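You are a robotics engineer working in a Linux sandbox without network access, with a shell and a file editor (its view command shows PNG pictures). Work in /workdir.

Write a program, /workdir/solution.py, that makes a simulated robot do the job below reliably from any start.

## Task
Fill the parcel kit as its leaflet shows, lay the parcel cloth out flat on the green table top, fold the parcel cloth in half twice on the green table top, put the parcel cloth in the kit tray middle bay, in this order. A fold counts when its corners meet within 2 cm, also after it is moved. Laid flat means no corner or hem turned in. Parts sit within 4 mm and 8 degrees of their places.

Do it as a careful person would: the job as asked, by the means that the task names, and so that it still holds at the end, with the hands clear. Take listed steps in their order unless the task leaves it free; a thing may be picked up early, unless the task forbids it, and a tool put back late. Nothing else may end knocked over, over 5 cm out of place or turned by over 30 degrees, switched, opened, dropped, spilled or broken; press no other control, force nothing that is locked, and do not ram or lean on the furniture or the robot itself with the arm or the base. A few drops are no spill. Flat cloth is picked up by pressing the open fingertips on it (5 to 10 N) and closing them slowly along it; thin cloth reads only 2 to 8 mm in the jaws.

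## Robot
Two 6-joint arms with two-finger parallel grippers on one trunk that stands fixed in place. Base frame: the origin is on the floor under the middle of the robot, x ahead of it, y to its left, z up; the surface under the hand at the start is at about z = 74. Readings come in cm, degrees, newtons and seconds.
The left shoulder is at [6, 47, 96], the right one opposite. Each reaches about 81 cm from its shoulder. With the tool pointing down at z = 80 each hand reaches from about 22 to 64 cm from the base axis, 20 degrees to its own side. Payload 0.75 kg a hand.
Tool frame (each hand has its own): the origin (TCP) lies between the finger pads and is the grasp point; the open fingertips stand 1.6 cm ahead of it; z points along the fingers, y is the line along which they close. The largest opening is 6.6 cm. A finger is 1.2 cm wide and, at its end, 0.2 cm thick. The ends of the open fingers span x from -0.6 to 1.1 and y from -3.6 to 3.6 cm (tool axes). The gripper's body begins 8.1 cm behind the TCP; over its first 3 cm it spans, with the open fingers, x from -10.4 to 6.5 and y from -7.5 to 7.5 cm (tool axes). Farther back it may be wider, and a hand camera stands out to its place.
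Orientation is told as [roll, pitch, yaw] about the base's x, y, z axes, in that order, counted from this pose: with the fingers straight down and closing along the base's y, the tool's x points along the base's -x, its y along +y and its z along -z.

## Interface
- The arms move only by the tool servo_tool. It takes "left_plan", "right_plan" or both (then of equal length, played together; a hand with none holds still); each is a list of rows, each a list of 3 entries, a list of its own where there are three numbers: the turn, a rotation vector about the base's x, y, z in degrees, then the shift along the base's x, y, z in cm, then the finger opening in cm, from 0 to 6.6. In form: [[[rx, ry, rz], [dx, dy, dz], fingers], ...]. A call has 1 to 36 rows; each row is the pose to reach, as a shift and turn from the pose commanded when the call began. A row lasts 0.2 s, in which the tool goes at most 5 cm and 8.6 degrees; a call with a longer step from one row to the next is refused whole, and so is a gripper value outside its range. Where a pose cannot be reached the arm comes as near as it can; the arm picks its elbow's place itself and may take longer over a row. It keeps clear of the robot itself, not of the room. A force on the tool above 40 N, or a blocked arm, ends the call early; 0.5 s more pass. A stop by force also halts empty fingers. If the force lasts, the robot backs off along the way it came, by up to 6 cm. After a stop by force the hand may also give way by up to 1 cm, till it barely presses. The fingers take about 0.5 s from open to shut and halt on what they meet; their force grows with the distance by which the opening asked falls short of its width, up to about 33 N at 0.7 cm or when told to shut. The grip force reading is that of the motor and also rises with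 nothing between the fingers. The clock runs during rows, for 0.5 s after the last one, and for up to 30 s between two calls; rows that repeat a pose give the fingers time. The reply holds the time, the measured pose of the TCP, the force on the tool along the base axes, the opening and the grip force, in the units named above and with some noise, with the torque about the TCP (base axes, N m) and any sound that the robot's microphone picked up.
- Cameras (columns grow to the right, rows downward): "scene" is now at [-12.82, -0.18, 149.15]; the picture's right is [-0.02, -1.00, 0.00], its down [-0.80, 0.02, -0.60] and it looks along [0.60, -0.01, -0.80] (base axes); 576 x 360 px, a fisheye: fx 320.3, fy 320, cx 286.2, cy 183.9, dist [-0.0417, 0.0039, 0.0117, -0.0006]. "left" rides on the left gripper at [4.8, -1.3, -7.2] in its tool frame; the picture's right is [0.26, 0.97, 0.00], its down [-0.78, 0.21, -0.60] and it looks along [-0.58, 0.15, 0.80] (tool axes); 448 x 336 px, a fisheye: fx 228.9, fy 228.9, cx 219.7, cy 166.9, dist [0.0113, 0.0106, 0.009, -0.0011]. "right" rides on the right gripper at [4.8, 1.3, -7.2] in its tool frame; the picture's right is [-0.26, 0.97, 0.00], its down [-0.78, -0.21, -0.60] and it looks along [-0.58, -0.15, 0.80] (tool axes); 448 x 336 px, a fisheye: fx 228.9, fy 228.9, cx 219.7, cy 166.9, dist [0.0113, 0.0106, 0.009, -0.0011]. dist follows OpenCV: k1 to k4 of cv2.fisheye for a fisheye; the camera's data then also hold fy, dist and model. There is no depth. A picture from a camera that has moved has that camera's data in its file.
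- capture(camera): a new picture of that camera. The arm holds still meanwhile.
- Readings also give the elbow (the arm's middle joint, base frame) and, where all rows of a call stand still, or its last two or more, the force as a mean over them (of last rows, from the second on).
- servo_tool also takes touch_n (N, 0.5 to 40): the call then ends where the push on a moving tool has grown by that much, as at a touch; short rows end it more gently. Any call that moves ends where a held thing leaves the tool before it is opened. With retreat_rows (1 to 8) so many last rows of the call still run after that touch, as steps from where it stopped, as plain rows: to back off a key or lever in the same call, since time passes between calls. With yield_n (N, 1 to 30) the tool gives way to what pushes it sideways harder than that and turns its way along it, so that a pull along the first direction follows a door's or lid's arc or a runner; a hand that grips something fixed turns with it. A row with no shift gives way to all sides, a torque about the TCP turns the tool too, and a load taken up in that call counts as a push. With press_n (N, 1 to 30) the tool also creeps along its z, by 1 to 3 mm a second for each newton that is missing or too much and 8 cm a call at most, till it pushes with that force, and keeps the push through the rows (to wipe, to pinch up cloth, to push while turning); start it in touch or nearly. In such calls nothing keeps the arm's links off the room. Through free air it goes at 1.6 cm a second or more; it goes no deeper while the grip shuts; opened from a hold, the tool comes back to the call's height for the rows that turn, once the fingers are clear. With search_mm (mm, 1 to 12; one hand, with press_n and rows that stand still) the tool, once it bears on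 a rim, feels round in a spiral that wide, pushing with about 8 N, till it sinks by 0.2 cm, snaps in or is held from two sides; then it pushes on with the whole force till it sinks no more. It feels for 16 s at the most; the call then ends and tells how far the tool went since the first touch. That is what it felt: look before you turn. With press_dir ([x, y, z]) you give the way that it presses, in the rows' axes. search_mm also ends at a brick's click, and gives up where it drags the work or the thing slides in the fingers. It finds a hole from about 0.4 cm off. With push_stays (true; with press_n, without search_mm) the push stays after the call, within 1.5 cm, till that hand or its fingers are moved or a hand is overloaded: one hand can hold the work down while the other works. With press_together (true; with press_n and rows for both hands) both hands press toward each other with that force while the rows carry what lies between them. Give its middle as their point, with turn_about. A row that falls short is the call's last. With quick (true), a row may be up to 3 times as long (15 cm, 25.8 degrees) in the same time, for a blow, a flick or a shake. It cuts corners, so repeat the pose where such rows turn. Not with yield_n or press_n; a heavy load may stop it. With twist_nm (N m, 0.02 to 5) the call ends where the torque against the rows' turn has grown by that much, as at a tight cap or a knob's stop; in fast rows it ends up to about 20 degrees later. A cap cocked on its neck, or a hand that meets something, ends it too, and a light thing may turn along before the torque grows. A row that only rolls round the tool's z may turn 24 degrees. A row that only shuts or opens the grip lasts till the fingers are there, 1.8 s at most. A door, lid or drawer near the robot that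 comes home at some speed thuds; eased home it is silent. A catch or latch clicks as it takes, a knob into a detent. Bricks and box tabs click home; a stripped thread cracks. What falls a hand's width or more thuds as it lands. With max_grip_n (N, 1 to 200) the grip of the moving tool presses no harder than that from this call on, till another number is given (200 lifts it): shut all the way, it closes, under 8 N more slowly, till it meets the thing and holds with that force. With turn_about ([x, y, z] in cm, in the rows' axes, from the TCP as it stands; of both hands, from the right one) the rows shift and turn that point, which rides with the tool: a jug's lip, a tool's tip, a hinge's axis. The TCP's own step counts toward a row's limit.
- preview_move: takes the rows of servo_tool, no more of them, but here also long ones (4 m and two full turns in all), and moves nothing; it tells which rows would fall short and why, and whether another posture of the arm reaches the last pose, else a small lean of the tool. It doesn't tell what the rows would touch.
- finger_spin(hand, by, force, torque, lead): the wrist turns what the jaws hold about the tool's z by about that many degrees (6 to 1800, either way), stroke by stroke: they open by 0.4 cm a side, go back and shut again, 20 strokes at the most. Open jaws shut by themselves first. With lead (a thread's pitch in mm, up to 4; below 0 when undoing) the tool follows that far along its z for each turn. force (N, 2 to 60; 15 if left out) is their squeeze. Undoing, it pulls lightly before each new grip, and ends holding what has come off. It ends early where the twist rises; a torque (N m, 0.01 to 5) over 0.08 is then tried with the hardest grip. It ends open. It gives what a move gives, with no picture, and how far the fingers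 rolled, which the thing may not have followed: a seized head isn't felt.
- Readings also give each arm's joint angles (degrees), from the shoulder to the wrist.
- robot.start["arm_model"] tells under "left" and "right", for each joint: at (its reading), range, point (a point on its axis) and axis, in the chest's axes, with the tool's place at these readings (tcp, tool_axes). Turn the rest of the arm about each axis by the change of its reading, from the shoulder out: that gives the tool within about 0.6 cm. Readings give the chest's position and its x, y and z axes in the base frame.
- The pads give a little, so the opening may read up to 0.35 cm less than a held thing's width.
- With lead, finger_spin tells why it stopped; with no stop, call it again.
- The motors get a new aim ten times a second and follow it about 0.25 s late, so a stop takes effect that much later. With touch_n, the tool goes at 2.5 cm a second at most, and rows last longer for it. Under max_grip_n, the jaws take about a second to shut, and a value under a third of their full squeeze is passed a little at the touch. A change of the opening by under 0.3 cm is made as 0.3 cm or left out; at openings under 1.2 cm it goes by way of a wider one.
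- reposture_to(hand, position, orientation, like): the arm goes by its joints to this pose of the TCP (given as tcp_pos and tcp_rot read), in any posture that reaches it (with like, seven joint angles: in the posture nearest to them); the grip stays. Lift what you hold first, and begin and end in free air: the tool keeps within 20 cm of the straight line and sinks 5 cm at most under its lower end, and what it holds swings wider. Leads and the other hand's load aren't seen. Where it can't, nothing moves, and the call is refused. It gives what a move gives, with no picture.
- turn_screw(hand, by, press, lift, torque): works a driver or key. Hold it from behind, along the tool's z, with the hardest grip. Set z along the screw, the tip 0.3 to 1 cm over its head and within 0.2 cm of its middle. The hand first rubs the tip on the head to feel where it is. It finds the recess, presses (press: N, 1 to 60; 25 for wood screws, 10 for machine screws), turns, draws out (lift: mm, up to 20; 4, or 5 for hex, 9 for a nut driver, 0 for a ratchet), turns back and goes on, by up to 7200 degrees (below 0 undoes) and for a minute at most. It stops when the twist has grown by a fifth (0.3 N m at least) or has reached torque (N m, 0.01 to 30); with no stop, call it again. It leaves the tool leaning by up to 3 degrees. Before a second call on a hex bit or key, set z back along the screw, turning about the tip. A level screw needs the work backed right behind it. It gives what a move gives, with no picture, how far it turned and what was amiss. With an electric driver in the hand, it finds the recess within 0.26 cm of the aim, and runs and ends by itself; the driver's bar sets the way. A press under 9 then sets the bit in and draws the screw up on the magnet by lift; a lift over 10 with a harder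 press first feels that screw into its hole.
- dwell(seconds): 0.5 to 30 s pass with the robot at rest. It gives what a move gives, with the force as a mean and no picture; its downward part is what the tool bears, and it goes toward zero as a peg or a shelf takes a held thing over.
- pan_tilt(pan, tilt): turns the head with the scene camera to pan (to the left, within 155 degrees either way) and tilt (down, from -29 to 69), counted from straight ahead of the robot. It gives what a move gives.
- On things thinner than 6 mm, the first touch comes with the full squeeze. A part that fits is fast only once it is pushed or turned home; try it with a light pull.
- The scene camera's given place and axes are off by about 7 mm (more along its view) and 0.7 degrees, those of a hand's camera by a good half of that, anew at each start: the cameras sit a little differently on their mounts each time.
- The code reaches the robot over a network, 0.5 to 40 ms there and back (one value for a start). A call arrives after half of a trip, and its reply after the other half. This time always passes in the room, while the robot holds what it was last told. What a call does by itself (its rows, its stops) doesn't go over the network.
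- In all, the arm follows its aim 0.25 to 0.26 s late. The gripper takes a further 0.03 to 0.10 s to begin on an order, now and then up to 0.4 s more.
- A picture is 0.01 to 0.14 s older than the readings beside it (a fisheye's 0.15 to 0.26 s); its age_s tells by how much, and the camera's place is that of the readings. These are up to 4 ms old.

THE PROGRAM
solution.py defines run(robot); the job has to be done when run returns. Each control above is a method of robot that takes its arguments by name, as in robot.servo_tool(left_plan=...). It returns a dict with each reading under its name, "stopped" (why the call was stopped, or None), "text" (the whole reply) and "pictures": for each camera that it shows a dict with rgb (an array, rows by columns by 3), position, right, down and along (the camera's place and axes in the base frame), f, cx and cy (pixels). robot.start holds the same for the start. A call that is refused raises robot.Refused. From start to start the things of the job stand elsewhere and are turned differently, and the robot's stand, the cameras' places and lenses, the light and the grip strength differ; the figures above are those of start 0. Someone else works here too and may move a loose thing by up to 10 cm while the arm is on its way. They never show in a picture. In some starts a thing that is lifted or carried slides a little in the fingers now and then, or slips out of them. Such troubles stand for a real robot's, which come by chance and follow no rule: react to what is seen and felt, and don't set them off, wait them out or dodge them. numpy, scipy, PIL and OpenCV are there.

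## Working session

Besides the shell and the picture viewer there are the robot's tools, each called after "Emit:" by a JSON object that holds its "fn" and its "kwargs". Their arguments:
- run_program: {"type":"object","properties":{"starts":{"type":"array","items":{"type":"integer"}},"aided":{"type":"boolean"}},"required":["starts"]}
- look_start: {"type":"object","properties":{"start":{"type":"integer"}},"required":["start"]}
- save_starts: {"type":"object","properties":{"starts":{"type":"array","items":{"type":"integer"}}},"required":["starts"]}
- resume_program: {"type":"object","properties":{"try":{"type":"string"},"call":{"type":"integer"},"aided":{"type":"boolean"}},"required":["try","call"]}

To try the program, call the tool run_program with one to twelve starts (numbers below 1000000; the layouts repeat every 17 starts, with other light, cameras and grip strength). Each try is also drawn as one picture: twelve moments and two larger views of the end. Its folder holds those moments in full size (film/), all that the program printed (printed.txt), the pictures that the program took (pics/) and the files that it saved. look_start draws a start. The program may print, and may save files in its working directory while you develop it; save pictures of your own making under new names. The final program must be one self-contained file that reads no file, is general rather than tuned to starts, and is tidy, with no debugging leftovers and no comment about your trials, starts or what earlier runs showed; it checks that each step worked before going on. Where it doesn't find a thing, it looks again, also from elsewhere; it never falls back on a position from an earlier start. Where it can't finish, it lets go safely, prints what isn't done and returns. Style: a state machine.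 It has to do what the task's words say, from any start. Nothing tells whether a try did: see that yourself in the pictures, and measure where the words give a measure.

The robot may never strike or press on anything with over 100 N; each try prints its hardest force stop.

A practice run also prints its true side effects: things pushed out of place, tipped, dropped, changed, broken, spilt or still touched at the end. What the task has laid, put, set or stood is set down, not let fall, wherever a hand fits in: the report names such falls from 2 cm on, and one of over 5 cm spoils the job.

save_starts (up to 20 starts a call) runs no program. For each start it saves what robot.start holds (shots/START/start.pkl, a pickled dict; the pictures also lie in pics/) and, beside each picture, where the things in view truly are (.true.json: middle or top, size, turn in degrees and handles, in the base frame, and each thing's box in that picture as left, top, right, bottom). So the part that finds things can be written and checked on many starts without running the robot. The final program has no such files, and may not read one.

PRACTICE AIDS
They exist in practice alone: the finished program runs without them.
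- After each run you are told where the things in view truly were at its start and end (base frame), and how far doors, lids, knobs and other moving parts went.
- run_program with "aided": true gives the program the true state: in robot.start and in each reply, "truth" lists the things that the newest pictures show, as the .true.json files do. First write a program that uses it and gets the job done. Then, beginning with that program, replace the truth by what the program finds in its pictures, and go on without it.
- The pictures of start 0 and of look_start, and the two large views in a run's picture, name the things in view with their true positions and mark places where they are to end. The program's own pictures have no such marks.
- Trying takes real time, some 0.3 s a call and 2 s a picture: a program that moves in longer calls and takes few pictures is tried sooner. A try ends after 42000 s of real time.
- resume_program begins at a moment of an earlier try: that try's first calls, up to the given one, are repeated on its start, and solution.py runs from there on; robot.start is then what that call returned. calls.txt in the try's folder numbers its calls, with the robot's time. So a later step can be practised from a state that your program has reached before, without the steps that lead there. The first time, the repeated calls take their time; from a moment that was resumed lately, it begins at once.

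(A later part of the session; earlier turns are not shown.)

```bash
cd /workdir
cat src/g_cloth.py src/h_cloth.py
```

```text
# ---------------------------------------------------------------- handling cloth

LEANS = np.array([np.zeros(3)] + [angle * axis for angle in (12, 24, 36, 48) for axis in ring(12)])
LEANED = np.array([rot(lean) for lean in LEANS])


def trailing(end, away, length, drag, slack=0.0):
    """Stops that lay hanging cloth down so that it trails from just short of end in the direction away.

    Its tail is dragged a little; the slack is piled up halfway along.
    """
    shares, piled = np.array([[1.0, 1.0, 0.75, 0.5, 0.5, 0.25, 0.1], [1, 1, 1, 1, 0, 0, 0]])[..., None]
    length -= slack
    stops = (end + ((length + drag) * shares - 0.09 * length * np.sin(np.pi * shares)) * away
             + (length * shares + slack * piled + 0.7) * Z)
    stops[0] += 2.5 * Z
    return stops


def upright_yaw(T):
    return heading(swing(T[:3, 2], -Z) @ T[:3, 1]) - 90


def contact(T):
    """The point of the shut fingertips that bears on the table at this pose, in the tool's axes."""
    return PAD - 0.85 * np.clip(T[..., 2, :1] / 0.2, -1, 1) * X


class Grab:
    """A pinch: the open fingertips stand about a point, and the hand moves on by its draw while they shut.

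    They close along a heading, give or take the slack; the hand heels over as much as the draw slopes.
    The cloth is then carried through the stops (places for the fingertips, with the hand's spins about
    the vertical) to the landing, a pinch that is undone.
    """

    def __init__(self, point, closing, opening, draw=np.zeros(3), slack=0):
        self.point, self.closing, self.opening, self.draw, self.slack = point, closing, opening, draw, slack
        self.stops, self.spins, self.landing = (), (), None

    @property
    def shut(self):
        return self.point + self.draw

    def attitudes(self, yaw):
        """The orientations of the tool that serve at this yaw, and their costs."""
        pitches = np.arange(-48, 49, 4)
        return swing(self.draw * (1, 1, 0), self.draw) @ tool(yaw, pitches), (pitches / 28) ** 2

    def widen(self, by):
        """Opens it wider, on the side to which the hand draws; tells how far that moves the shut fingers."""
        by = min(by, OPEN - self.opening)
        shift = by / 2 * unit(self.draw)
        self.point, self.draw, self.opening = self.point + shift, self.draw + shift, self.opening + by
        return 2 * shift


class Brush(Grab):
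    """A landing above the cloth, for which the hand may lean any way that keeps the following finger low."""

    def attitudes(self, yaw):
        R = LEANED @ tool(yaw)
        return R, (norm(LEANS) / 28) ** 2 + 12 * np.maximum(0, R[:, :, 2] @ unit(self.draw))


class Ear:
    """A corner whose edges run along and across, with a line that leads into the cloth from so far inside them."""

    PIN = 4.3

    def __init__(self, tip, along, across, angle, margins):
        self.tip, self.along, self.across = tip, along, across
        self.start = tip + np.dot(margins, (along, across))
        self.way = turn(2, angle)[:2, 0] @ (along, across)

    def at(self, depth):
        return self.start + depth * self.way

    def pinch(self, opening, sense=1):
        """Gathers the ear towards the inner finger, or with sense -1 the cloth towards the outer one."""
        return Grab(self.at(opening / 2), heading(self.way), opening, sense * opening / 2 * self.way)

    def brush(self, depth, layers):
        """Lets go of a pleat at this depth, just above so many layers, and pushes it over outward."""
        gap = 1.8 + 0.2 * layers
        end = self.PIN - OPEN + gap / 2
        return Brush(self.at(end) + dbg.V.get('skim', 0.38) * layers * Z, heading(self.way), gap, (depth - end) * self.way)

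    def wipe(self, depth=PIN):
        """Undoing this pinch pins the cloth with the inner finger, and sweeps the outer one lightly over the ear."""
        return Grab(self.at(depth - OPEN / 2), heading(self.way), OPEN, OPEN / 2 * (self.way - dbg.V.get('heel', 0.026) * Z))


class Hands:
    """Pinches cloth with one hand or both, carries it and lays it down."""

    def __init__(self, rig, cloth):
        self.rig, self.cloth = rig, cloth

    @property
    def holding(self):
        return [arm for arm in self.rig.arms if arm.grip == 0 and not arm.load and arm.width > 0.07]

    # ------------------------------------------------------------ planning

    def stances(self, arm, point, yaw):
        """Poses and costs for holding the fingertips at a point."""
        R = LEANED @ tool(yaw)
        poses = pose(point - R @ PAD, R)
        return poses, (norm(LEANS) / 30) ** 2 + self.rig.effort(arm, poses, poses, 1.5, [self.cloth])

    def footings(self, arm, grab, yaw):
        """For each yaw about this one: that yaw, and poses and costs for the shut fingers."""
        for off in range(-grab.slack, grab.slack + 1, 15):
            R, costs = grab.attitudes(yaw + off)
            poses = pose(grab.point, R) @ pose(-contact(R))
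            poses[:, 2, 3] += grab.point[2] - lowest_tip(poses, grab.opening)
            efforts = self.rig.effort(arm, poses, shifted(poses, 5 * Z), grab.opening, [self.cloth])
            if grab.draw.any():
                poses = shifted(poses, grab.draw)
                efforts = np.maximum(efforts, self.rig.effort(arm, poses, poses, 1.5, [self.cloth]))
            yield yaw + off, poses, costs + (off / 25) ** 2 + efforts

    def pinches(self, arm, grab):
        return [entry for flip in (-90, 90) for entry in self.footings(arm, grab, grab.closing + flip)
                if np.isfinite(entry[2]).any()]

    def landings(self, arm, grab, yaw):
        """Poses and costs for undoing this pinch, for a hand that comes with about this yaw."""
        _, poses, costs = zip(*self.footings(arm, grab, yaw + wrap(grab.closing + 90 - yaw, 180)))
        return np.concatenate(poses), np.concatenate(costs)

    def ease(self, arm, grab):
        return min((costs.min() for _, _, costs in self.pinches(arm, grab)), default=np.inf)

    def courses(self, arm, grab):
        """For each yaw at which the hand can pinch: the poses and costs at the pinch, each stop and the landing."""
        for yaw, poses, costs in self.pinches(arm, grab):
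            last = [self.landings(arm, grab.landing, yaw + grab.spins[-1])] if grab.landing else []
            course = [(poses, costs)]
            for stop, spin in zip(grab.stops, grab.spins):
                if all(np.isfinite(costs).any() for _, costs in course + last):
                    course.append(self.stances(arm, stop, yaw + spin))
            if all(np.isfinite(costs).any() for _, costs in course + last):
                yield course + last

    def together(self, choices, before):
        """The cheapest cost and poses, one of each hand's choices, that keep the hands apart."""
        ranked = []
        for arm, (poses, costs) in choices.items():
            if before:
                jumps = np.abs(arm.ik(poses)[0] - arm.ik(before[arm])[0]).max(1)
                costs = np.where(jumps < 150, costs + norm(poses[:, :3, 2] - before[arm][:3, 2]), np.inf)
            best = np.argsort(costs)[:min(28, np.isfinite(costs).sum())]
            centres, radii = arm.balls(poses[best], 2.5)
            ranked.append([(costs[k], poses[k], (own, radii)) for k, own in zip(best, centres)])
        for entries in sorted(itertools.product(*ranked), key=lambda entries: sum(e[0] for e in entries)):
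            if len(entries) == 1 or apart(entries[0][2], entries[1][2]) > 2.0:
                return sum(e[0] for e in entries), {arm: e[1] for arm, e in zip(choices, entries)}
        return np.inf, None

    def plan(self, grabs):
        """The cost, and the hands' poses at the pinch, each stop and the landing."""
        def least(courses):
            return sum(costs.min() * (0.2 if k else 1) for course in courses for k, (_, costs) in enumerate(course))

        best = (np.inf, None)
        options = itertools.product(*(list(self.courses(arm, grab)) for arm, grab in grabs.items()))
        for courses in sorted(options, key=least)[:25]:
            total, plan = 0, []
            for choices in zip(*courses):
                if max(total, least(courses)) < best[0]:
                    cost, poses = self.together(dict(zip(grabs, choices)), plan and plan[-1])
                    total += cost * (0.2 if plan else 1)
                    plan.append(poses)
            if len(plan) == len(courses[0]) and total < best[0]:
                best = (total, plan)
        return best

    def onward(self, stops, landings=None):
        """The poses that take the hands on through these stops, and to their landings; None if there are none."""
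        yaws = {arm: upright_yaw(arm.tcp) for arm in stops}
        steps = [{arm: self.stances(arm, point, yaws[arm]) for arm, point in zip(stops, points)}
                 for points in zip(*stops.values())]
        if landings:
            steps.append({arm: self.landings(arm, grab, yaws[arm]) for arm, grab in landings.items()})
        plan = [{arm: arm.tcp for arm in stops}]
        for choices in steps:
            plan.append(self.together(choices, plan[-1])[1])
            if not plan[-1]:
                return None
        return plan[1:]

    # ------------------------------------------------------------ moving

    def staging(self, arm, T, away):
        """A pose in free air, farther from the other hand, from which the tool glides to T."""
        poses = np.array([shifted(T, 1.5 * away + back * unit(arm.shoulder - pos(T)) + up * Z)
                          for back, up in ((5, 3), (5, 8), (2.5, 8), (0, 8))] + [T])
        ways = np.array([shifted(T, share * (pos(poses) - pos(T))) for share in (1, 0.7, 0.4)])
        gaps = self.rig.clearance(arm, ways.reshape(-1, 4, 4), alone=True).reshape(3, -1) + [[0], [0.5], [1]]
        return poses[np.where(arm.ik(poses)[1] > 0, np.minimum(gaps.min(0), 2.0), -np.inf).argmax()]

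    def hover(self, poses, openings):
        """Brings the hands over these poses, and parks a hand that has none."""
        for arm, opening in openings.items():
            arm.grip = opening
        above = {arm: shifted(T, 5 * Z) for arm, T in poses.items()}
        goals = {arm: arm.park for arm in self.rig.arms if norm(pos(arm.tcp) - pos(arm.park)) > 3} | above
        crowded = len(above) == 2 and apart(*(arm.balls(T, OPEN) for arm, T in above.items())) < 7
        if crowded:
            middle = np.mean([pos(T) for T in above.values()], 0)
            goals = {arm: self.staging(arm, T, unit(pos(T) - middle)) for arm, T in above.items()}
        self.rig.go_all(goals)
        if crowded:
            self.rig.glide({arm: [T] for arm, T in above.items()})

    def press(self, poses, force):
        """Presses the fingertips down at these poses; gives the poses at which they bear."""
        def push(poses):
            self.rig.must({arm: np.array([arm.pressing(arm.ik(T)[0], share * force) for share in (0, 0.4, 0.8, 1)])
                           for arm, T in poses.items()}, free=False, cloth="pressed")

        self.rig.glide({arm: [shifted(T, 0.3 * Z)] for arm, T in poses.items()}, 0.6, free=False, cloth="held")
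        push(poses)
        gaps = {arm: arm.tcp[2, 3] - T[2, 3] for arm, T in poses.items()}
        others = {arm: shifted(poses[arm], (gap - 0.1 * (gap > 0)) * Z) for arm, gap in gaps.items() if abs(gap - 0.05) > 0.25}
        if others:
            push(others)
        log('pressed', [(pos(a.tcp) - pos(T), a.force, a.tcp[2, 1] * 57, a.tcp[2, 0] * 57) for a, T in poses.items()])  # DBG
        return poses | others

    def stroke(self, poses, moves, openings, force):
        """Presses the fingertips down and draws them along, while they slowly go to these openings."""
        poses = self.press(poses, force)
        rows = int(max(abs(openings[arm] - arm.width) for arm in poses) / 0.35) + 1
        shares = np.linspace(0, 1, rows + 1)[1:, None]
        paths = {arm: np.array([arm.pressing(q, force) for q in arm.ik(shifted(T, shares * moves[arm]))[0]])
                 for arm, T in poses.items()}
        self.rig.must(paths, free=False, openings=openings, cloth="pressed", max_grip_n=200)
        log('stroked', [(pos(a.tcp) - pos(T) - moves[a], a.force, a.width) for a, T in poses.items()])  # DBG

    def lift(self, arms, height):
        """Raises the fingertips to this height, whether or not the pleats stay in them."""
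        self.rig.glide({arm: [shifted(arm.tcp, (TABLE + height - lowest_tip(arm.tcp)) * Z)] for arm in arms},
                       0.9, free=False, cloth="held")

    def take(self, grabs, poses, least, force=9):
        """Pinches until each hand holds cloth of at least its given thickness."""
        for attempt in range(4):
            starts = {arm: shifted(T, -grabs[arm].draw) for arm, T in poses.items()}
            self.rig.glide({arm: [shifted(T, Z)] for arm, T in starts.items()})
            self.stroke(starts, {arm: grabs[arm].draw for arm in poses}, dict.fromkeys(poses, 0), force + attempt)
            self.lift(poses, 2.0)
            log('lifted', attempt, [(a.name, grabs[a].opening, a.width) for a in poses]); dbg.shots(self, 'pinched')  # DBG
            poses = {arm: T for arm, T in poses.items() if arm.width < (least[arm] if attempt < 2 else 0.07)}
            if not poses:
                return
            if any(grabs[arm].draw.any() for arm in poses):
                self.undo(grabs, poses)
            poses = {arm: shifted(T, grabs[arm].widen(0.5)) for arm, T in poses.items()}
            self.rig.fingers({arm: grabs[arm].opening for arm in poses})
        raise Retry("a pinch caught no cloth")

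    def carry(self, plan, step=2.0, free=False):
        if not plan:
            raise Retry("the hands cannot carry the cloth that way")
        self.rig.glide({arm: [poses[arm] for poses in plan] for arm in plan[0]}, step, free=free, cloth="held")
        if len(self.holding) < len(plan[0]):
            raise Retry("the cloth has left the fingers")

    def stretch(self, poses):
        """Draws the hands apart along y until the cloth holds them back; tells how far apart they are then."""
        left, right = self.rig.arms
        for _ in range(22):
            poses = {left: shifted(poses[left], 0.8 * Y), right: shifted(poses[right], -0.8 * Y)}
            self.carry([poses], 1.0)
            span = norm(apply(left.tcp, PAD) - apply(right.tcp, PAD))
            if (poses[left] - poses[right] - left.tcp + right.tcp)[1, 3] > 0.6 or span > 41:
                break
        return span

    def undo(self, grabs, poses):
        """Opens the fingers while they press, which smooths the cloth between them."""
        self.stroke(poses, {arm: -grabs[arm].draw for arm in poses}, {arm: grabs[arm].opening for arm in poses}, 6)
        self.lift(poses, 1.8)

    def lay(self, grabs, plan):
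        """Carries the cloth along the plan, undoes the pinches at its end, and draws the hands back."""
        self.carry(plan and plan[:-1] + [{arm: shifted(T, up * Z) for arm, T in plan[-1].items()} for up in (2.4, 0.9)], 1.7)
< truncated lines 291-565 >
...options.append((hands.ease(arm, grab) / 3 - 3 * unit(corner.point - middle) @ lead - corner.score, arm, grab))
        for _, arm, grab in sorted(options, key=lambda entry: entry[0])[:6]:
            plan = hands.plan({arm: grab})[1]
            if plan:
                log('fetch', arm.name, grab.point, grab.stops[-1])  # DBG
                self.approach({arm: grab}, plan[0])
                hands.take({arm: grab}, plan[0], {arm: 0.12})
                self.finder.cloth.T = self.lengthwise = self.tail = self.opposite = None
                hands.carry(plan[1:], 2.5)
                hands.release([arm])
                return "inspect"
        raise Retry("no hand reaches the cloth")

    def put_down(self):
        """After a mishap: lowers what the hands still hold onto the middle of the table, and frees them."""
        rig, hands = self.rig, self.hands
        arms, self.expected = hands.holding, None
        for arm in rig.arms:
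            if arm not in arms:
                rig.fingers({arm: max(arm.width, 3.0)})
                rig.rise(arm)
        if len(arms) == 1:
            rig.park(rig.other(arms[0]))
        tips = np.array([apply(arm.tcp, PAD) for arm in arms])
        if arms and (tips[:, 2].max() > TABLE + 4 or tips[:, 1].max() < self.wall):
            middle, height = tips.mean(0), tips[:, 2].max() - TABLE
            offsets = (tips - middle) * (1, 1, 0)
            offsets *= 15 / max(15, norm(offsets[0]))
            lifts = [on_table(middle, 36), on_table((38, 2), 36)] * int(middle[1] < self.wall + 5)
            for x, y in ((29, 6), (33, 9), (27, 0), (36, 3)):
                way = np.array((lifts or [on_table((42, y), min(height, 36))])
                               + [on_table((x + 7, y), min(height, 36) / 2 + 1), on_table((x, y), 1)])
                plan = hands.onward({arm: way + offset for arm, offset in zip(arms, offsets)})
                if plan:
                    hands.carry(plan)
                    break
            self.lengthwise = self.tail = self.opposite = None
        if arms:
            hands.release(arms)

    # ------------------------------------------------------------ folding

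    def ears(self, tips, along, angles):
        """Each hand's ear at the two corners of an end, from which the cloth lies along; the left hand's come first."""
        across = unit(tips[0] - tips[1])
        along = np.cross(across, Z) * np.sign(np.cross(across, Z) @ along)
        if self.folds and dbg.V.get('single') and angles[1] is None: return {self.rig.left: Ear(tips[0], along, -across, 0, (1.1, dbg.V['single']))}  # DBG
        return {arm: Ear(tip, along, inward, angle, [(0.8, 1.1)[self.folds]] * 2)
                for arm, tip, inward, angle in zip(self.rig.arms, tips, (-across, across), angles)}

    def fold_grabs(self, tips, angles, tail):
        """The grabs that lift the corners at tips, draw the other end to tail, and carry the corners over to it."""
        back, length = self.BACKS[self.folds], self.SIZES[self.folds][0]
        opening = min(OPEN, dbg.V.get('openings', (4.4, 5.5))[self.folds] + 0.5 * self.misses)
        ears, targets, grabs = self.ears(tips, -back, angles), self.ears(tail, back, angles), {}
        for arm, ear in ears.items():
            grab, end = ear.pinch(opening), targets[arm].at(opening)
            hem = (end - targets[arm].tip) @ back
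            free = length / 2 - hem
            way = np.array([(free + 0.3, free + 0.16 * (length - hem)), (free + 0.3, free + 0.7), (5.5, 6.5)])
            grab.stops = np.vstack([grab.shut + 3 * ear.along + 6 * Z, end + way @ (back, Z)])
            grab.spins = wrap(heading(-targets[arm].way) - grab.closing) * np.array([0.25, 0.5, 0.5, 0.5])
            grab.landing, grabs[arm] = targets[arm].brush(opening, 2 + 2 * self.folds), grab
        return grabs

    def fold_ways(self):
        """Ways to fold, each with what speaks against it: the corners to lift, their ears' angles, the tail's place."""
        quad, back, side = self.outline.quad(), self.BACKS[self.folds], self.SIDES[self.folds]
        sides, (length, width) = np.roll(quad, -1, 0) - quad, self.SIZES[self.folds]
        for k in range(4):
            tip = self.outline.tip(quad[k], unit(sides[k]), -unit(sides[k - 1]), 5, 1.8)
            quad[k] = quad[k] if tip is None else tip
        order = np.argsort(-quad @ back)
        tips, start = np.array(sorted(quad[order[:2]], key=lambda tip: -tip @ side)), quad[order[2:]].mean(0)
        if abs(norm(tips[0] - tips[1]) - width) > 4 or abs(unit(tips[0] - tips[1]) @ back) > 0.4:
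            return
        if self.folds:
            places = [(start[0], y) for y in (6, 3, 9, 0) if y - length / 2 > self.wall + 2]
        else:
            places = [(max(x, start[0] + 1), start[1]) for x in (29.5, 27.5, 31.5)]
        ends = np.outer((0.5, -0.5), min(width, norm(tips[0] - tips[1])) * side)
        if self.folds and dbg.V.get('single'): yield 0, tips, (0, None), np.array(sorted(quad[order[2:]], key=lambda tip: -tip @ side)); return  # DBG
        angles = dbg.V.get('angles', ((45, 25, 0), (0, 20)))[self.folds]
        for choice in itertools.product(enumerate(angles), enumerate(angles), enumerate(places)):
            ranks, (left, right, place) = zip(*choice)
            yield np.dot(ranks, (2.5, 2.5, 1.2)), tips, (left, right), on_table(place) + ends

    def corner_near(self, views, guess, along, across, reach):
        """The corner with edges in these directions that the views show within reach of a guess; else nan."""
        try:
            now = Outline(views, self.finder.front, guess)
        except Retry:
            return guess * np.nan
        rim = on_table(now.rim[now.sure & (norm(now.rim - guess[:2]) < reach)])
        point = rim[(rim @ (along + across)).argmin()] if len(rim) else guess
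        tip = now.tip(point, along, across, 4.5, 1.2)
        log('corner', guess[:2], point[:2], tip)  # DBG
        return tip if tip is not None and norm(tip - point) < 1.5 else guess * np.nan

    def tail_corners(self, guesses, reach):
        """The tail's corners, near these guesses, while the hands hold up the other end; and how many are seen."""
        arms, back, across = self.hands.holding, self.BACKS[self.folds], unit(guesses[0] - guesses[1])
        away = np.mean([apply(arm.tcp, PAD) for arm in arms], 0) - guesses.mean(0)
        hem = guesses + away - (away @ across) * across
        sheet = np.vstack([hem - 1.5 * back, hem + 2.5 * back, hem + 2.5 * Z])
        views = [self.picture(arm) for arm in (*arms, None)]
        for view in views:
            view.hide(np.vstack([sheet, on_table(sheet)]), 2)
        moves = np.array([self.corner_near(views, guess, back, inward, reach)
                          for guess, inward in zip(guesses, (-across, across))]) - guesses
        dbg.status('tail'); [dbg.snap('tail%d' % k, v, [guesses + np.nan_to_num(moves)]) for k, v in enumerate(views)]  # DBG
        known = np.isfinite(moves).all(1, keepdims=True)
        return guesses + np.where(known, moves, np.nansum(moves, 0)), known.sum()

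    def fold(self):
        """Lifts one end by its corners, draws the other within reach of both hands, and lays the corners on its corners."""
        rig, hands, back, best = self.rig, self.hands, self.BACKS[self.folds], (np.inf,)
        for drawback, *way in sorted(self.fold_ways(), key=lambda way: way[0]):
            if best[0] > drawback + 5:
                cost, plan = hands.plan(self.fold_grabs(*way))
                log('fold way', way[0][:, :2].round(1).tolist(), way[1], way[2].mean(0)[:2], cost)  # DBG
                best = min(best, (cost + drawback, plan, *way), key=lambda entry: entry[0])
        if len(best) == 1:
            print("the hands do not reach an end of the cloth")
            self.folds = 0
            return "spread"
        _, plan, tips, angles, tail = best
        log('fold plan', angles, tail.mean(0)[:2], [list(p.values()) for p in (plan[0], plan[-1])])  # DBG
        planned = self.fold_grabs(tips, angles, tail)
        now = self.approach(planned, plan[0])
        for k, ear in enumerate(self.ears(tips, -back, angles).values()):
            tip = now.tip(ear.tip, ear.along, ear.across, 4, 1.2)
            log('hover tip', tips[k][:2], tip)  # DBG
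            tips[k] = tips[k] if tip is None else tip
        dbg.status('before fold')  # DBG
        ears, grabs = self.ears(tips, -back, angles), self.fold_grabs(tips, angles, tail)
        poses = {arm: shifted(T, grabs[arm].shut - planned[arm].shut) for arm, T in plan[0].items()}
        hands.take(grabs, poses, {rig.left: (0.12, 0.3)[self.folds], rig.right: 0.12}, 10 + self.folds)
        pads = {arm: contact(T) for arm, T in poses.items()}
        wider = {arm: (grabs[arm].opening - planned[arm].opening) * ear.way for arm, ear in ears.items()}
        stops = [{arm: shifted(T, wider[arm]) @ pose(PAD - pads[arm]) for arm, T in stop.items()} for stop in plan[1:-1]]
        hands.carry(stops[:1])
        if self.folds and self.left_behind(rig.left, ears[rig.left]):
            return self.put_back(grabs, {arm: shifted(T, wider[arm]) for arm, T in poses.items()})
        self.finder.cloth.T = None
        hands.carry(stops[1:3], 1.6)
        tips = self.near_tail(tail, stops[3])
        brushes = {arm: ear.brush(grabs[arm].opening - 0.2, 2 + 2 * self.folds)
                   for arm, ear in self.ears(tips, back, angles).items()}
        plan = hands.onward(dict.fromkeys(brushes, ()), brushes)
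        log('close', tips[:, :2].round(2).tolist(), plan and list(plan[-1].values()))  # DBG
        if not plan:
            raise Retry("the hands do not reach the corners of the tail")
        hands.flip(brushes, plan[0], pads)
        self.smooth(tips, angles)
        self.folds, self.misses = self.folds + 1, 0
        return "inspect"

    def near_tail(self, tail, stop):
        """Carries the held end on to this stop just short of the tail, and gives the tail's corners."""
        tips, seen = self.tail_corners(tail, 6)
        self.hands.carry([{arm: shifted(T, (tips - tail).mean(0)) for arm, T in stop.items()}], 1.5, free=True)
        tips, again = self.tail_corners(tips, 2.5 if seen else 6)
        if not seen + again or abs(norm(tips[0] - tips[1]) - self.SIZES[self.folds][1]) > 2.5:
            raise Retry("the corners of the tail are not seen")
        return tips

    def smooth(self, tips, angles):
        """Wipes the corners and the hem that have been laid over onto these tips."""
        back, length = self.BACKS[self.folds], self.SIZES[self.folds][0]
        if angles[1] is None: self.hands.wipe([self.ears(tips, back, angles)[self.rig.left].wipe()]); angles = (30, 30); self.hands.wipe([e.wipe(7.3) for e in self.ears(tips, back, angles).values()])  # DBG
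        ears = self.ears(tips, back, angles).values()
        self.hands.wipe([ear.wipe() for ear in ears])
        if not self.folds:
            self.hands.wipe([Ear(ear.tip, ear.along, ear.across, 0, (0.8, 12)).wipe() for ear in ears])
        self.expect(tips.mean(0) + length / 4 * back, length / 2 * back, tips[0] - tips[1])

    def put_back(self, grabs, poses):
        """Undoes pinches that have left a layer behind."""
        print("a layer of the cloth was left behind")
        self.hands.lay(grabs, [poses])
        self.expected, self.misses = self.outline.rim[::10], self.misses + 1
        return "inspect"

    # ------------------------------------------------------------ stowing

    def stow(self):
        """Takes the packet with one finger on its four corners, which keeps them together, and trails it into the bay."""
        rig, hands, finder, arm = self.rig, self.hands, self.finder, self.rig.right
        quad = self.outline.quad()
        finder.follow(finder.tray, rig.picture())
        k = (quad @ sum(self.BACKS)).argmin()
        corner, middle = quad[k], quad.mean(0)
        across, along = unit(np.array(sorted((quad[k - 1] - corner, quad[k - 3] - corner), key=norm)))
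        angles = dbg.V.get('stow', (40, 15, 70))
        options = []
        for number, sense in itertools.product(range(len(angles)), (1, -1)):
            ear = Ear(corner, along, across, angles[(self.misses + number) % len(angles)], (1.6, 1.6))
            grab = ear.pinch(OPEN, -1)
            swivel = wrap(heading(sense * finder.tray.T[:, 0]) - heading(along))
            R, away = turn(2, swivel), unit(middle - grab.shut)
            hang = ((quad - ear.at(OPEN)) @ away).max()
            place = apply(finder.tray.T, (TRAY.FLOOR + 0.2) * Z) + R @ (grab.point - middle)
            grab.landing = Grab(place, grab.closing + swivel, OPEN, R @ grab.draw)
            way = trailing(grab.landing.shut, R @ away, hang, 4)
            high = [on_table(point, hang + 14) for point in (middle, (middle + way[0]) / 2, way[0])]
            grab.stops = np.array([grab.shut + 6 * away + 8 * Z, grab.shut + 7 * away + (hang + 5) * Z, *high, *way])
            grab.spins = swivel * np.r_[0, 0, 0.2, 0.6, np.ones(len(way) + 1)]
            cost, plan = hands.plan({arm: grab})
            log('stow way', number, sense, cost)  # DBG
            options.append((cost + 6 * number + abs(swivel) / 180, plan, {arm: grab}, ear))
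        _, plan, grabs, ear = min(options, key=lambda entry: entry[0])
        if not plan:
            raise Retry("the right hand cannot take the packet to the tray")
        log('stow', corner, grabs[arm].point, grabs[arm].closing, [plan[0][arm], plan[-1][arm]])  # DBG
        self.approach(grabs, plan[0])
        hands.take(grabs, plan[0], {arm: 0.4}, 12)
        hands.carry(plan[1:2])
        if self.left_behind(arm, ear):
            return self.put_back(grabs, plan[0])
        finder.cloth.T = None
        hands.carry(plan[2:7])
        dbg.shots(self, 'hanging')  # DBG
        hands.lay({arm: grabs[arm].landing}, plan[7:])
        return "check"

    def check(self):
        """Looks whether the packet lies in the middle bay, inside its walls."""
        rig, tray = self.rig, self.finder.tray
        floor = apply(tray.T, mesh(np.linspace(-7, 7, 15), np.linspace(-5, 5, 11), [TRAY.FLOOR + 1]))
        walls = apply(tray.T, TRAY.lines[np.abs(TRAY.lines[:, 1]) < 10, :3])
        goal = rig.viewpoint(rig.right, pos(tray.T), 28, pitches=(-30, -15, -45, 0), points=walls)
        if goal is not None:
            rig.go(rig.right, goal)
        view = rig.picture(rig.right)
        filled, covered = ((sample(view.share("cloth", "white", "tinted"), view.pixel(points)) > 0.5)[view.sees(points)]
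                           for points in (floor, walls))
        log('check', filled.sum(), len(filled), covered.sum(), len(covered)); dbg.view(self, view, 'check'); dbg.status('stowed')  # DBG
        if filled.sum() < 0.4 * len(filled) + 1:
            raise Retry("the packet is not in the middle bay")
        self.stage = len(self.DUTIES)
        return "finish"
```

```bash
cd /workdir; cat src/e_outline.py; cat dev/e7.py; cat dev/s3.py
```

```text
# ---------------------------------------------------------------- seeing the cloth

LONG, SHORT = 41.5, 29.1


class Corner:
    """A tip of the cloth's outline, the heading into the cloth there, and how like a free corner it is."""

    def __init__(self, point, inward, score):
        self.point, self.inward, self.score = on_table(point), inward, score


class Outline:
    """What some views show of the cloth on the table, or of its part about a spot."""

    STEP = 0.2

    def __init__(self, views, front, spot=None):
        low, high = ((0, -48), (front + 58, 40)) if spot is None else (spot[:2] - 10, spot[:2] + 10)
        chart = self.chart = Chart((max(low[0], front + 0.3), low[1]), high, self.STEP)
        total, weights = 0, 1e-6
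        for view in views:
            values, seen = chart.draw(view, view.covered(), TABLE + 0.15)
            weight = seen * (view.lens[0] / norm(on_table(chart.xy) - view.eye)) ** 2 * (4 - 3 * values)
            total, weights = total + weight * values, weights + weight
        self.values, self.seen = np.float32(total / weights), np.uint8(weights > 1e-3)
        self.mask = largest(cv2.morphologyEx(np.uint8(self.values > 0.5), cv2.MORPH_OPEN, np.ones((3, 3))), 3)
        self.area = self.mask.sum() * self.STEP ** 2
        if self.area < (25 if spot is None else 5):
            raise Retry("the cloth is not in view")
        cells = cv2.findContours(np.uint8(self.mask), cv2.RETR_EXTERNAL, cv2.CHAIN_APPROX_NONE)[0][0][:, 0, ::-1]
        rim = chart.place(np.vstack([cells, cells[:1]]))
        arcs = np.r_[0, np.cumsum(norm(np.diff(rim, axis=0)))]
        rim = np.stack([np.interp(np.arange(0, arcs[-1], self.STEP), arcs, column) for column in rim.T], -1)
        self.rim = sum(np.roll(rim, k, 0) for k in (-1, 0, 1)) / 3
        self.sure = self.at(cv2.erode(self.seen, np.ones((5, 5)), borderValue=0), self.rim) > 0
        self.middle = on_table(chart.xy[self.mask].mean(0))

    def at(self, image, points):
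        return sample(image, self.chart.cell(points)[..., ::-1])

    def corners(self):
        """The tips of the outline, the likeliest corners first."""
        rim, count = self.rim, len(self.rim)
        sides, bows, straights, gaps = [], [], [], []
        for sense in (1, -1):
            arcs = rim[(np.arange(count)[:, None] + sense * np.arange(4, 50)) % count]
            side = unit(arcs[:, 12:17].mean(1) - arcs[:, :3].mean(1))
            across = side[:, ::-1] * (1, -1)
            offsets = np.abs(((arcs - arcs[:, :3].mean(1)[:, None]) * across[:, None]).sum(-1))
            sides.append(side)
            bows.append(offsets[:, :18].max(1))
            straights.append(np.cumprod(offsets < 0.3 + 0.015 * np.arange(46), 1).mean(1))
            gaps.append(((rim - arcs[:, :3].mean(1)) * across).sum(-1))
        angles = np.degrees(np.arccos(np.clip((sides[0] * sides[1]).sum(-1), -1, 1)))
        inward = unit(sides[0] + sides[1])
        scores = (np.exp(-0.5 * ((angles - 88) / 16) ** 2) / (1 + (np.hypot(*bows) / 0.45) ** 2)
                  / (1 + (np.hypot(*gaps) / 0.35) ** 2) * (0.3 + 0.7 * np.sqrt(straights[0] * straights[1])))
        scores = np.maximum(scores * (0.12 + 0.88 * self.sure), 0.04 * (1 - angles / 160))
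        scores *= self.at(np.uint8(self.mask), rim + 1.5 * inward) > 0
        corners = []
        while scores.max() > 0.005:
            k = scores.argmax()
            corners.append(Corner(rim[k] - 0.15 * inward[k], heading(inward[k]), scores[k]))
            scores[norm(rim - rim[k]) < 3] = 0
        return corners

    def border(self, a, b, shares, reach):
        """How far the border lies to the right of the line from a to b, at these shares of it; nan where unseen."""
        steps = np.linspace(-reach, reach, 81)
        points = (a + shares[:, None] * (b - a))[:, None] + steps[:, None] * np.cross(unit(b - a), Z)
        values = self.at(self.values, points)
        inside = np.minimum.accumulate(np.maximum.accumulate(values[:, ::-1], 1)[:, ::-1], 1)
        known = (self.at(self.seen, points) > 0).all(1) & (inside[:, 0] > 0.9) & (inside[:, -1] < 0.1)
        return np.where(known, reach * (2 * inside.mean(1) - 1), np.nan)

    def tip(self, corner, one, other, span, reach):
        """Where the two edges meet that leave about this corner in these directions; None if they are not seen."""
        shares = np.linspace(0.1, 1, 28)
        for reach in (reach, 0.7):
            moves = []
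            for along, inward in ((one, other), (other, one)):
                ends = (corner, corner + span * along)
                line = (*ends, shares) if np.cross(along, inward)[2] > 0 else (*ends[::-1], 1 - shares)
                moves.append(straight(shares, self.border(*line, reach))[0] * inward)
            corner = corner - sum(moves)
            if np.isnan(corner).any():
                return None
        return corner

    def hem(self, a, b):
        """The share of the straight way from a to b that runs along the rim."""
        return (norm(np.linspace(a, b, 25)[:, None, :2] - self.rim).min(1) < 1.2).mean()

    def quad(self):
        """The corners, anticlockwise, at which the outline's four straight sides meet."""
        corners = on_table(cv2.boxPoints(cv2.minAreaRect(np.float32(self.rim))))
        corners = corners[np.argsort(heading(corners - corners.mean(0)))]
        shares = np.linspace(0.12, 0.88, 30)
        for reach in (2.0, 0.8):
            lines = []
            for a, b in zip(corners, np.roll(corners, -1, 0)):
                ends = straight(shares, self.border(a, b, shares, reach))
                a, b = np.array([a, b]) + np.nan_to_num(ends)[:, None] * np.cross(unit(b - a), Z)
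                lines.append(np.cross([*a[:2], 1], [*b[:2], 1]))
            meets = np.cross(np.roll(lines, 1, 0), lines)
            corners = on_table(meets[:, :2] / meets[:, 2:])
        return corners

    def fault(self, size, over, under, flat):
        """What keeps the outline from being a rectangle of this size, within these margins; None if nothing."""
        quad = self.quad()
        sides = norm(np.roll(quad, -1, 0) - quad)
        misses = sides - np.tile(sorted(size, reverse=bool(sides[0] > sides[1])), 2)
        polygon = np.float32(quad[:, :2])
        depths = np.array([cv2.pointPolygonTest(polygon, point, True) for point in self.rim[self.sure].tolist()])
        clear = norm(self.rim[self.sure][:, None] - polygon).min(1) > 4
        sharp = [corner.point for corner in self.corners() if corner.score > 0.06]
        tips = [min((norm(point - corner) for point in sharp), default=np.inf) for corner in quad]
        log('shape', sides, 'area', self.area / np.prod(size), cv2.contourArea(polygon) / np.prod(size), 'depths', depths.min(), depths[clear].max(), 'tips', tips, 'sure', self.sure.mean())  # DBG
        if misses.max() > over or misses.min() < -under:
            return f"it measures {sides[::2].mean():.1f} by {sides[1::2].mean():.1f} cm"
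        if max(-depths.min(), depths[clear].max()) > (1.6 if flat else 2.5):
            return "a side is not straight"
        if flat and max(tips) > 1.8:
            return "a corner is turned in"
        if flat and cv2.contourArea(polygon) < 0.945 * np.prod(size):
            return "it is wrinkled"
        return None


def straight(shares, values):
    """The values at shares 0 and 1 of a straight line through the known values, outliers left aside."""
    known = np.isfinite(values)
    if known.sum() < 4:
        return np.full(2, np.nan)
    factors, values = np.stack([1 - shares, shares], -1)[known], values[known]
    ends = np.full(2, np.median(values))
    for scale in (0.6, 0.3, 0.2, 0.2):
        weights = 1 / (1 + ((values - factors @ ends) / scale) ** 2)
        ends = np.linalg.solve(factors.T * weights @ factors + 0.02 * np.array([[1, -1], [-1, 1]]), factors.T @ (weights * values))
    return ends

# dev driver: whole job, with variants, error capture and a real-time cap
import os, time, traceback
def bias(job):
    A, B = [], []
    for t in job.finder.parts:
        c = [np.array(u['centre']) for u in dbg.STATE.get('truth') or [] if u['name'] == t.shape.name]
        if t.T is not None and c:
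            c = min(c, key=lambda p: norm(p - t.middle))
            if norm(c - t.middle) < 2.5: A.append(c[:2]); B.append(t.middle[:2])
    if len(A) > 3:
        A, B = np.array(A), np.array(B); a, b = A - A.mean(0), B - B.mean(0)
        ang = np.degrees(np.arctan2((a[:, 0] * b[:, 1] - a[:, 1] * b[:, 0]).sum(), (a * b).sum()))
        R = turn(2, ang); dbg.BIAS[0] = pose(np.r_[B.mean(0), 0] - R @ np.r_[A.mean(0), 0], R); log('BIAS', len(A), ang, B.mean(0) - A.mean(0))
def run(robot):
    if (again := dbg.resumed(robot, globals())): job, state = again
    else: job, state = Job(robot), 'wake'
    s = int(os.getcwd().split('start')[-1]); t0 = time.time()
    dbg.V.update({'shots': 1, 'keep': 1, 'go on': 1, 'true behind': 1})
    k = s - 51
    dbg.V.update(stow=((40, 15, 70), (15, 40, 70), (70, 40, 15))[k % 3], **{'plain stow': k % 4 == 1, 'corner opening': (4.2, 4.7)[k % 2]})
    dbg.V.update(angles=(((45, 25, 0), (45, 25, 0), (25, 45, 0), (0, 25, 45))[k % 4], ((0, 20), (20, 0))[k // 6]))
    dbg.V.update(openings=((4.4, 5.5), (4.0, 5.0), (4.8, 5.8))[k % 3], skim=(0.38, 0.38, 0.28, 0.5)[k // 3], heel=(0.026, 0.0, 0.045, 0.026)[(k + k // 4) % 4])
    if k in (2, 5, 8, 11): dbg.V.update(single=(6, 5, 7, 6)[k // 3]); Cloth.BACKS = (X, Y)
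    log('VARIANT', dbg.V)
    def wrap_state(name, f):
        def g(job):
            if time.time() - t0 > 60 * 125 and name not in ('finish', 'stow', 'check'):
                log('TIME UP'); dbg.status('end'); return 'done'
            try:
                n = f(job); log('did', name, 'min', (time.time() - t0) / 60)
                if name == 'survey': bias(job)
                return n
            except Retry: raise
            except Exception as e:
                log('EXCEPTION', traceback.format_exc()); raise Retry('EXCEPTION ' + repr(e)[:80])
        return g
    Job.STATES = {k: wrap_state(k, f) for k, f in Job.STATES.items()}
    Job.PATIENCE = {'kit': 20, 'cloth': 16}
    job.run(state)
    if job.kit.slot and job.calibrated and time.time() - t0 < 60 * 90:
        log('KIT SKIPPED'); print('kit skipped')
        for slot in job.kit.slots: slot.thing = slot.thing or True
        job.run('inspect')
    log('REAL MIN', (time.time() - t0) / 60, 'cpu', time.process_time())
from strat import *
one=dict(w=5.5,ang=(None,0),m=((0,0),(0,4.5))); W=[(0,(0,2.5),11),(0,(0,2.5),5.5)]
bench([(GA,dict(f=IDEAL),2),(GA,dict(f=IDEAL,short=True),2),(GA,dict(f=CE,w=5.5),2),(GA,dict(f=CE,w=5.5,short=True),2),
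(GA,dict(f=F,wipes=W,**one),2),(GA,dict(f=F,wipes=W,heel=40,out=(4,4),**one),2),
(GA,dict(f=F,wipes=W,w=5.5,ang=(0,0),m=((0,1.5),(0,1.5)),heel=40,out=(4,4)),2),
(GA,dict(f=U,**one),2),(GA,dict(f=U,w=5.5,ang=(0,0),m=((0,1.5),(0,1.5))),2),(GA,dict(f=U,w=5.5,ang=(0,0),m=((0,1.5),(0,1.5)),short=True),2),
(GA,dict(f=CL,ys=(-9,8.5),w=6.2,heel=35,short=True,bias=-1.),2),(GA,dict(f=CL,ys=(-6,5.5),w=6.2,heel=35,bias=-1.),2)],reps=1,models=(0,1,2,3))
```

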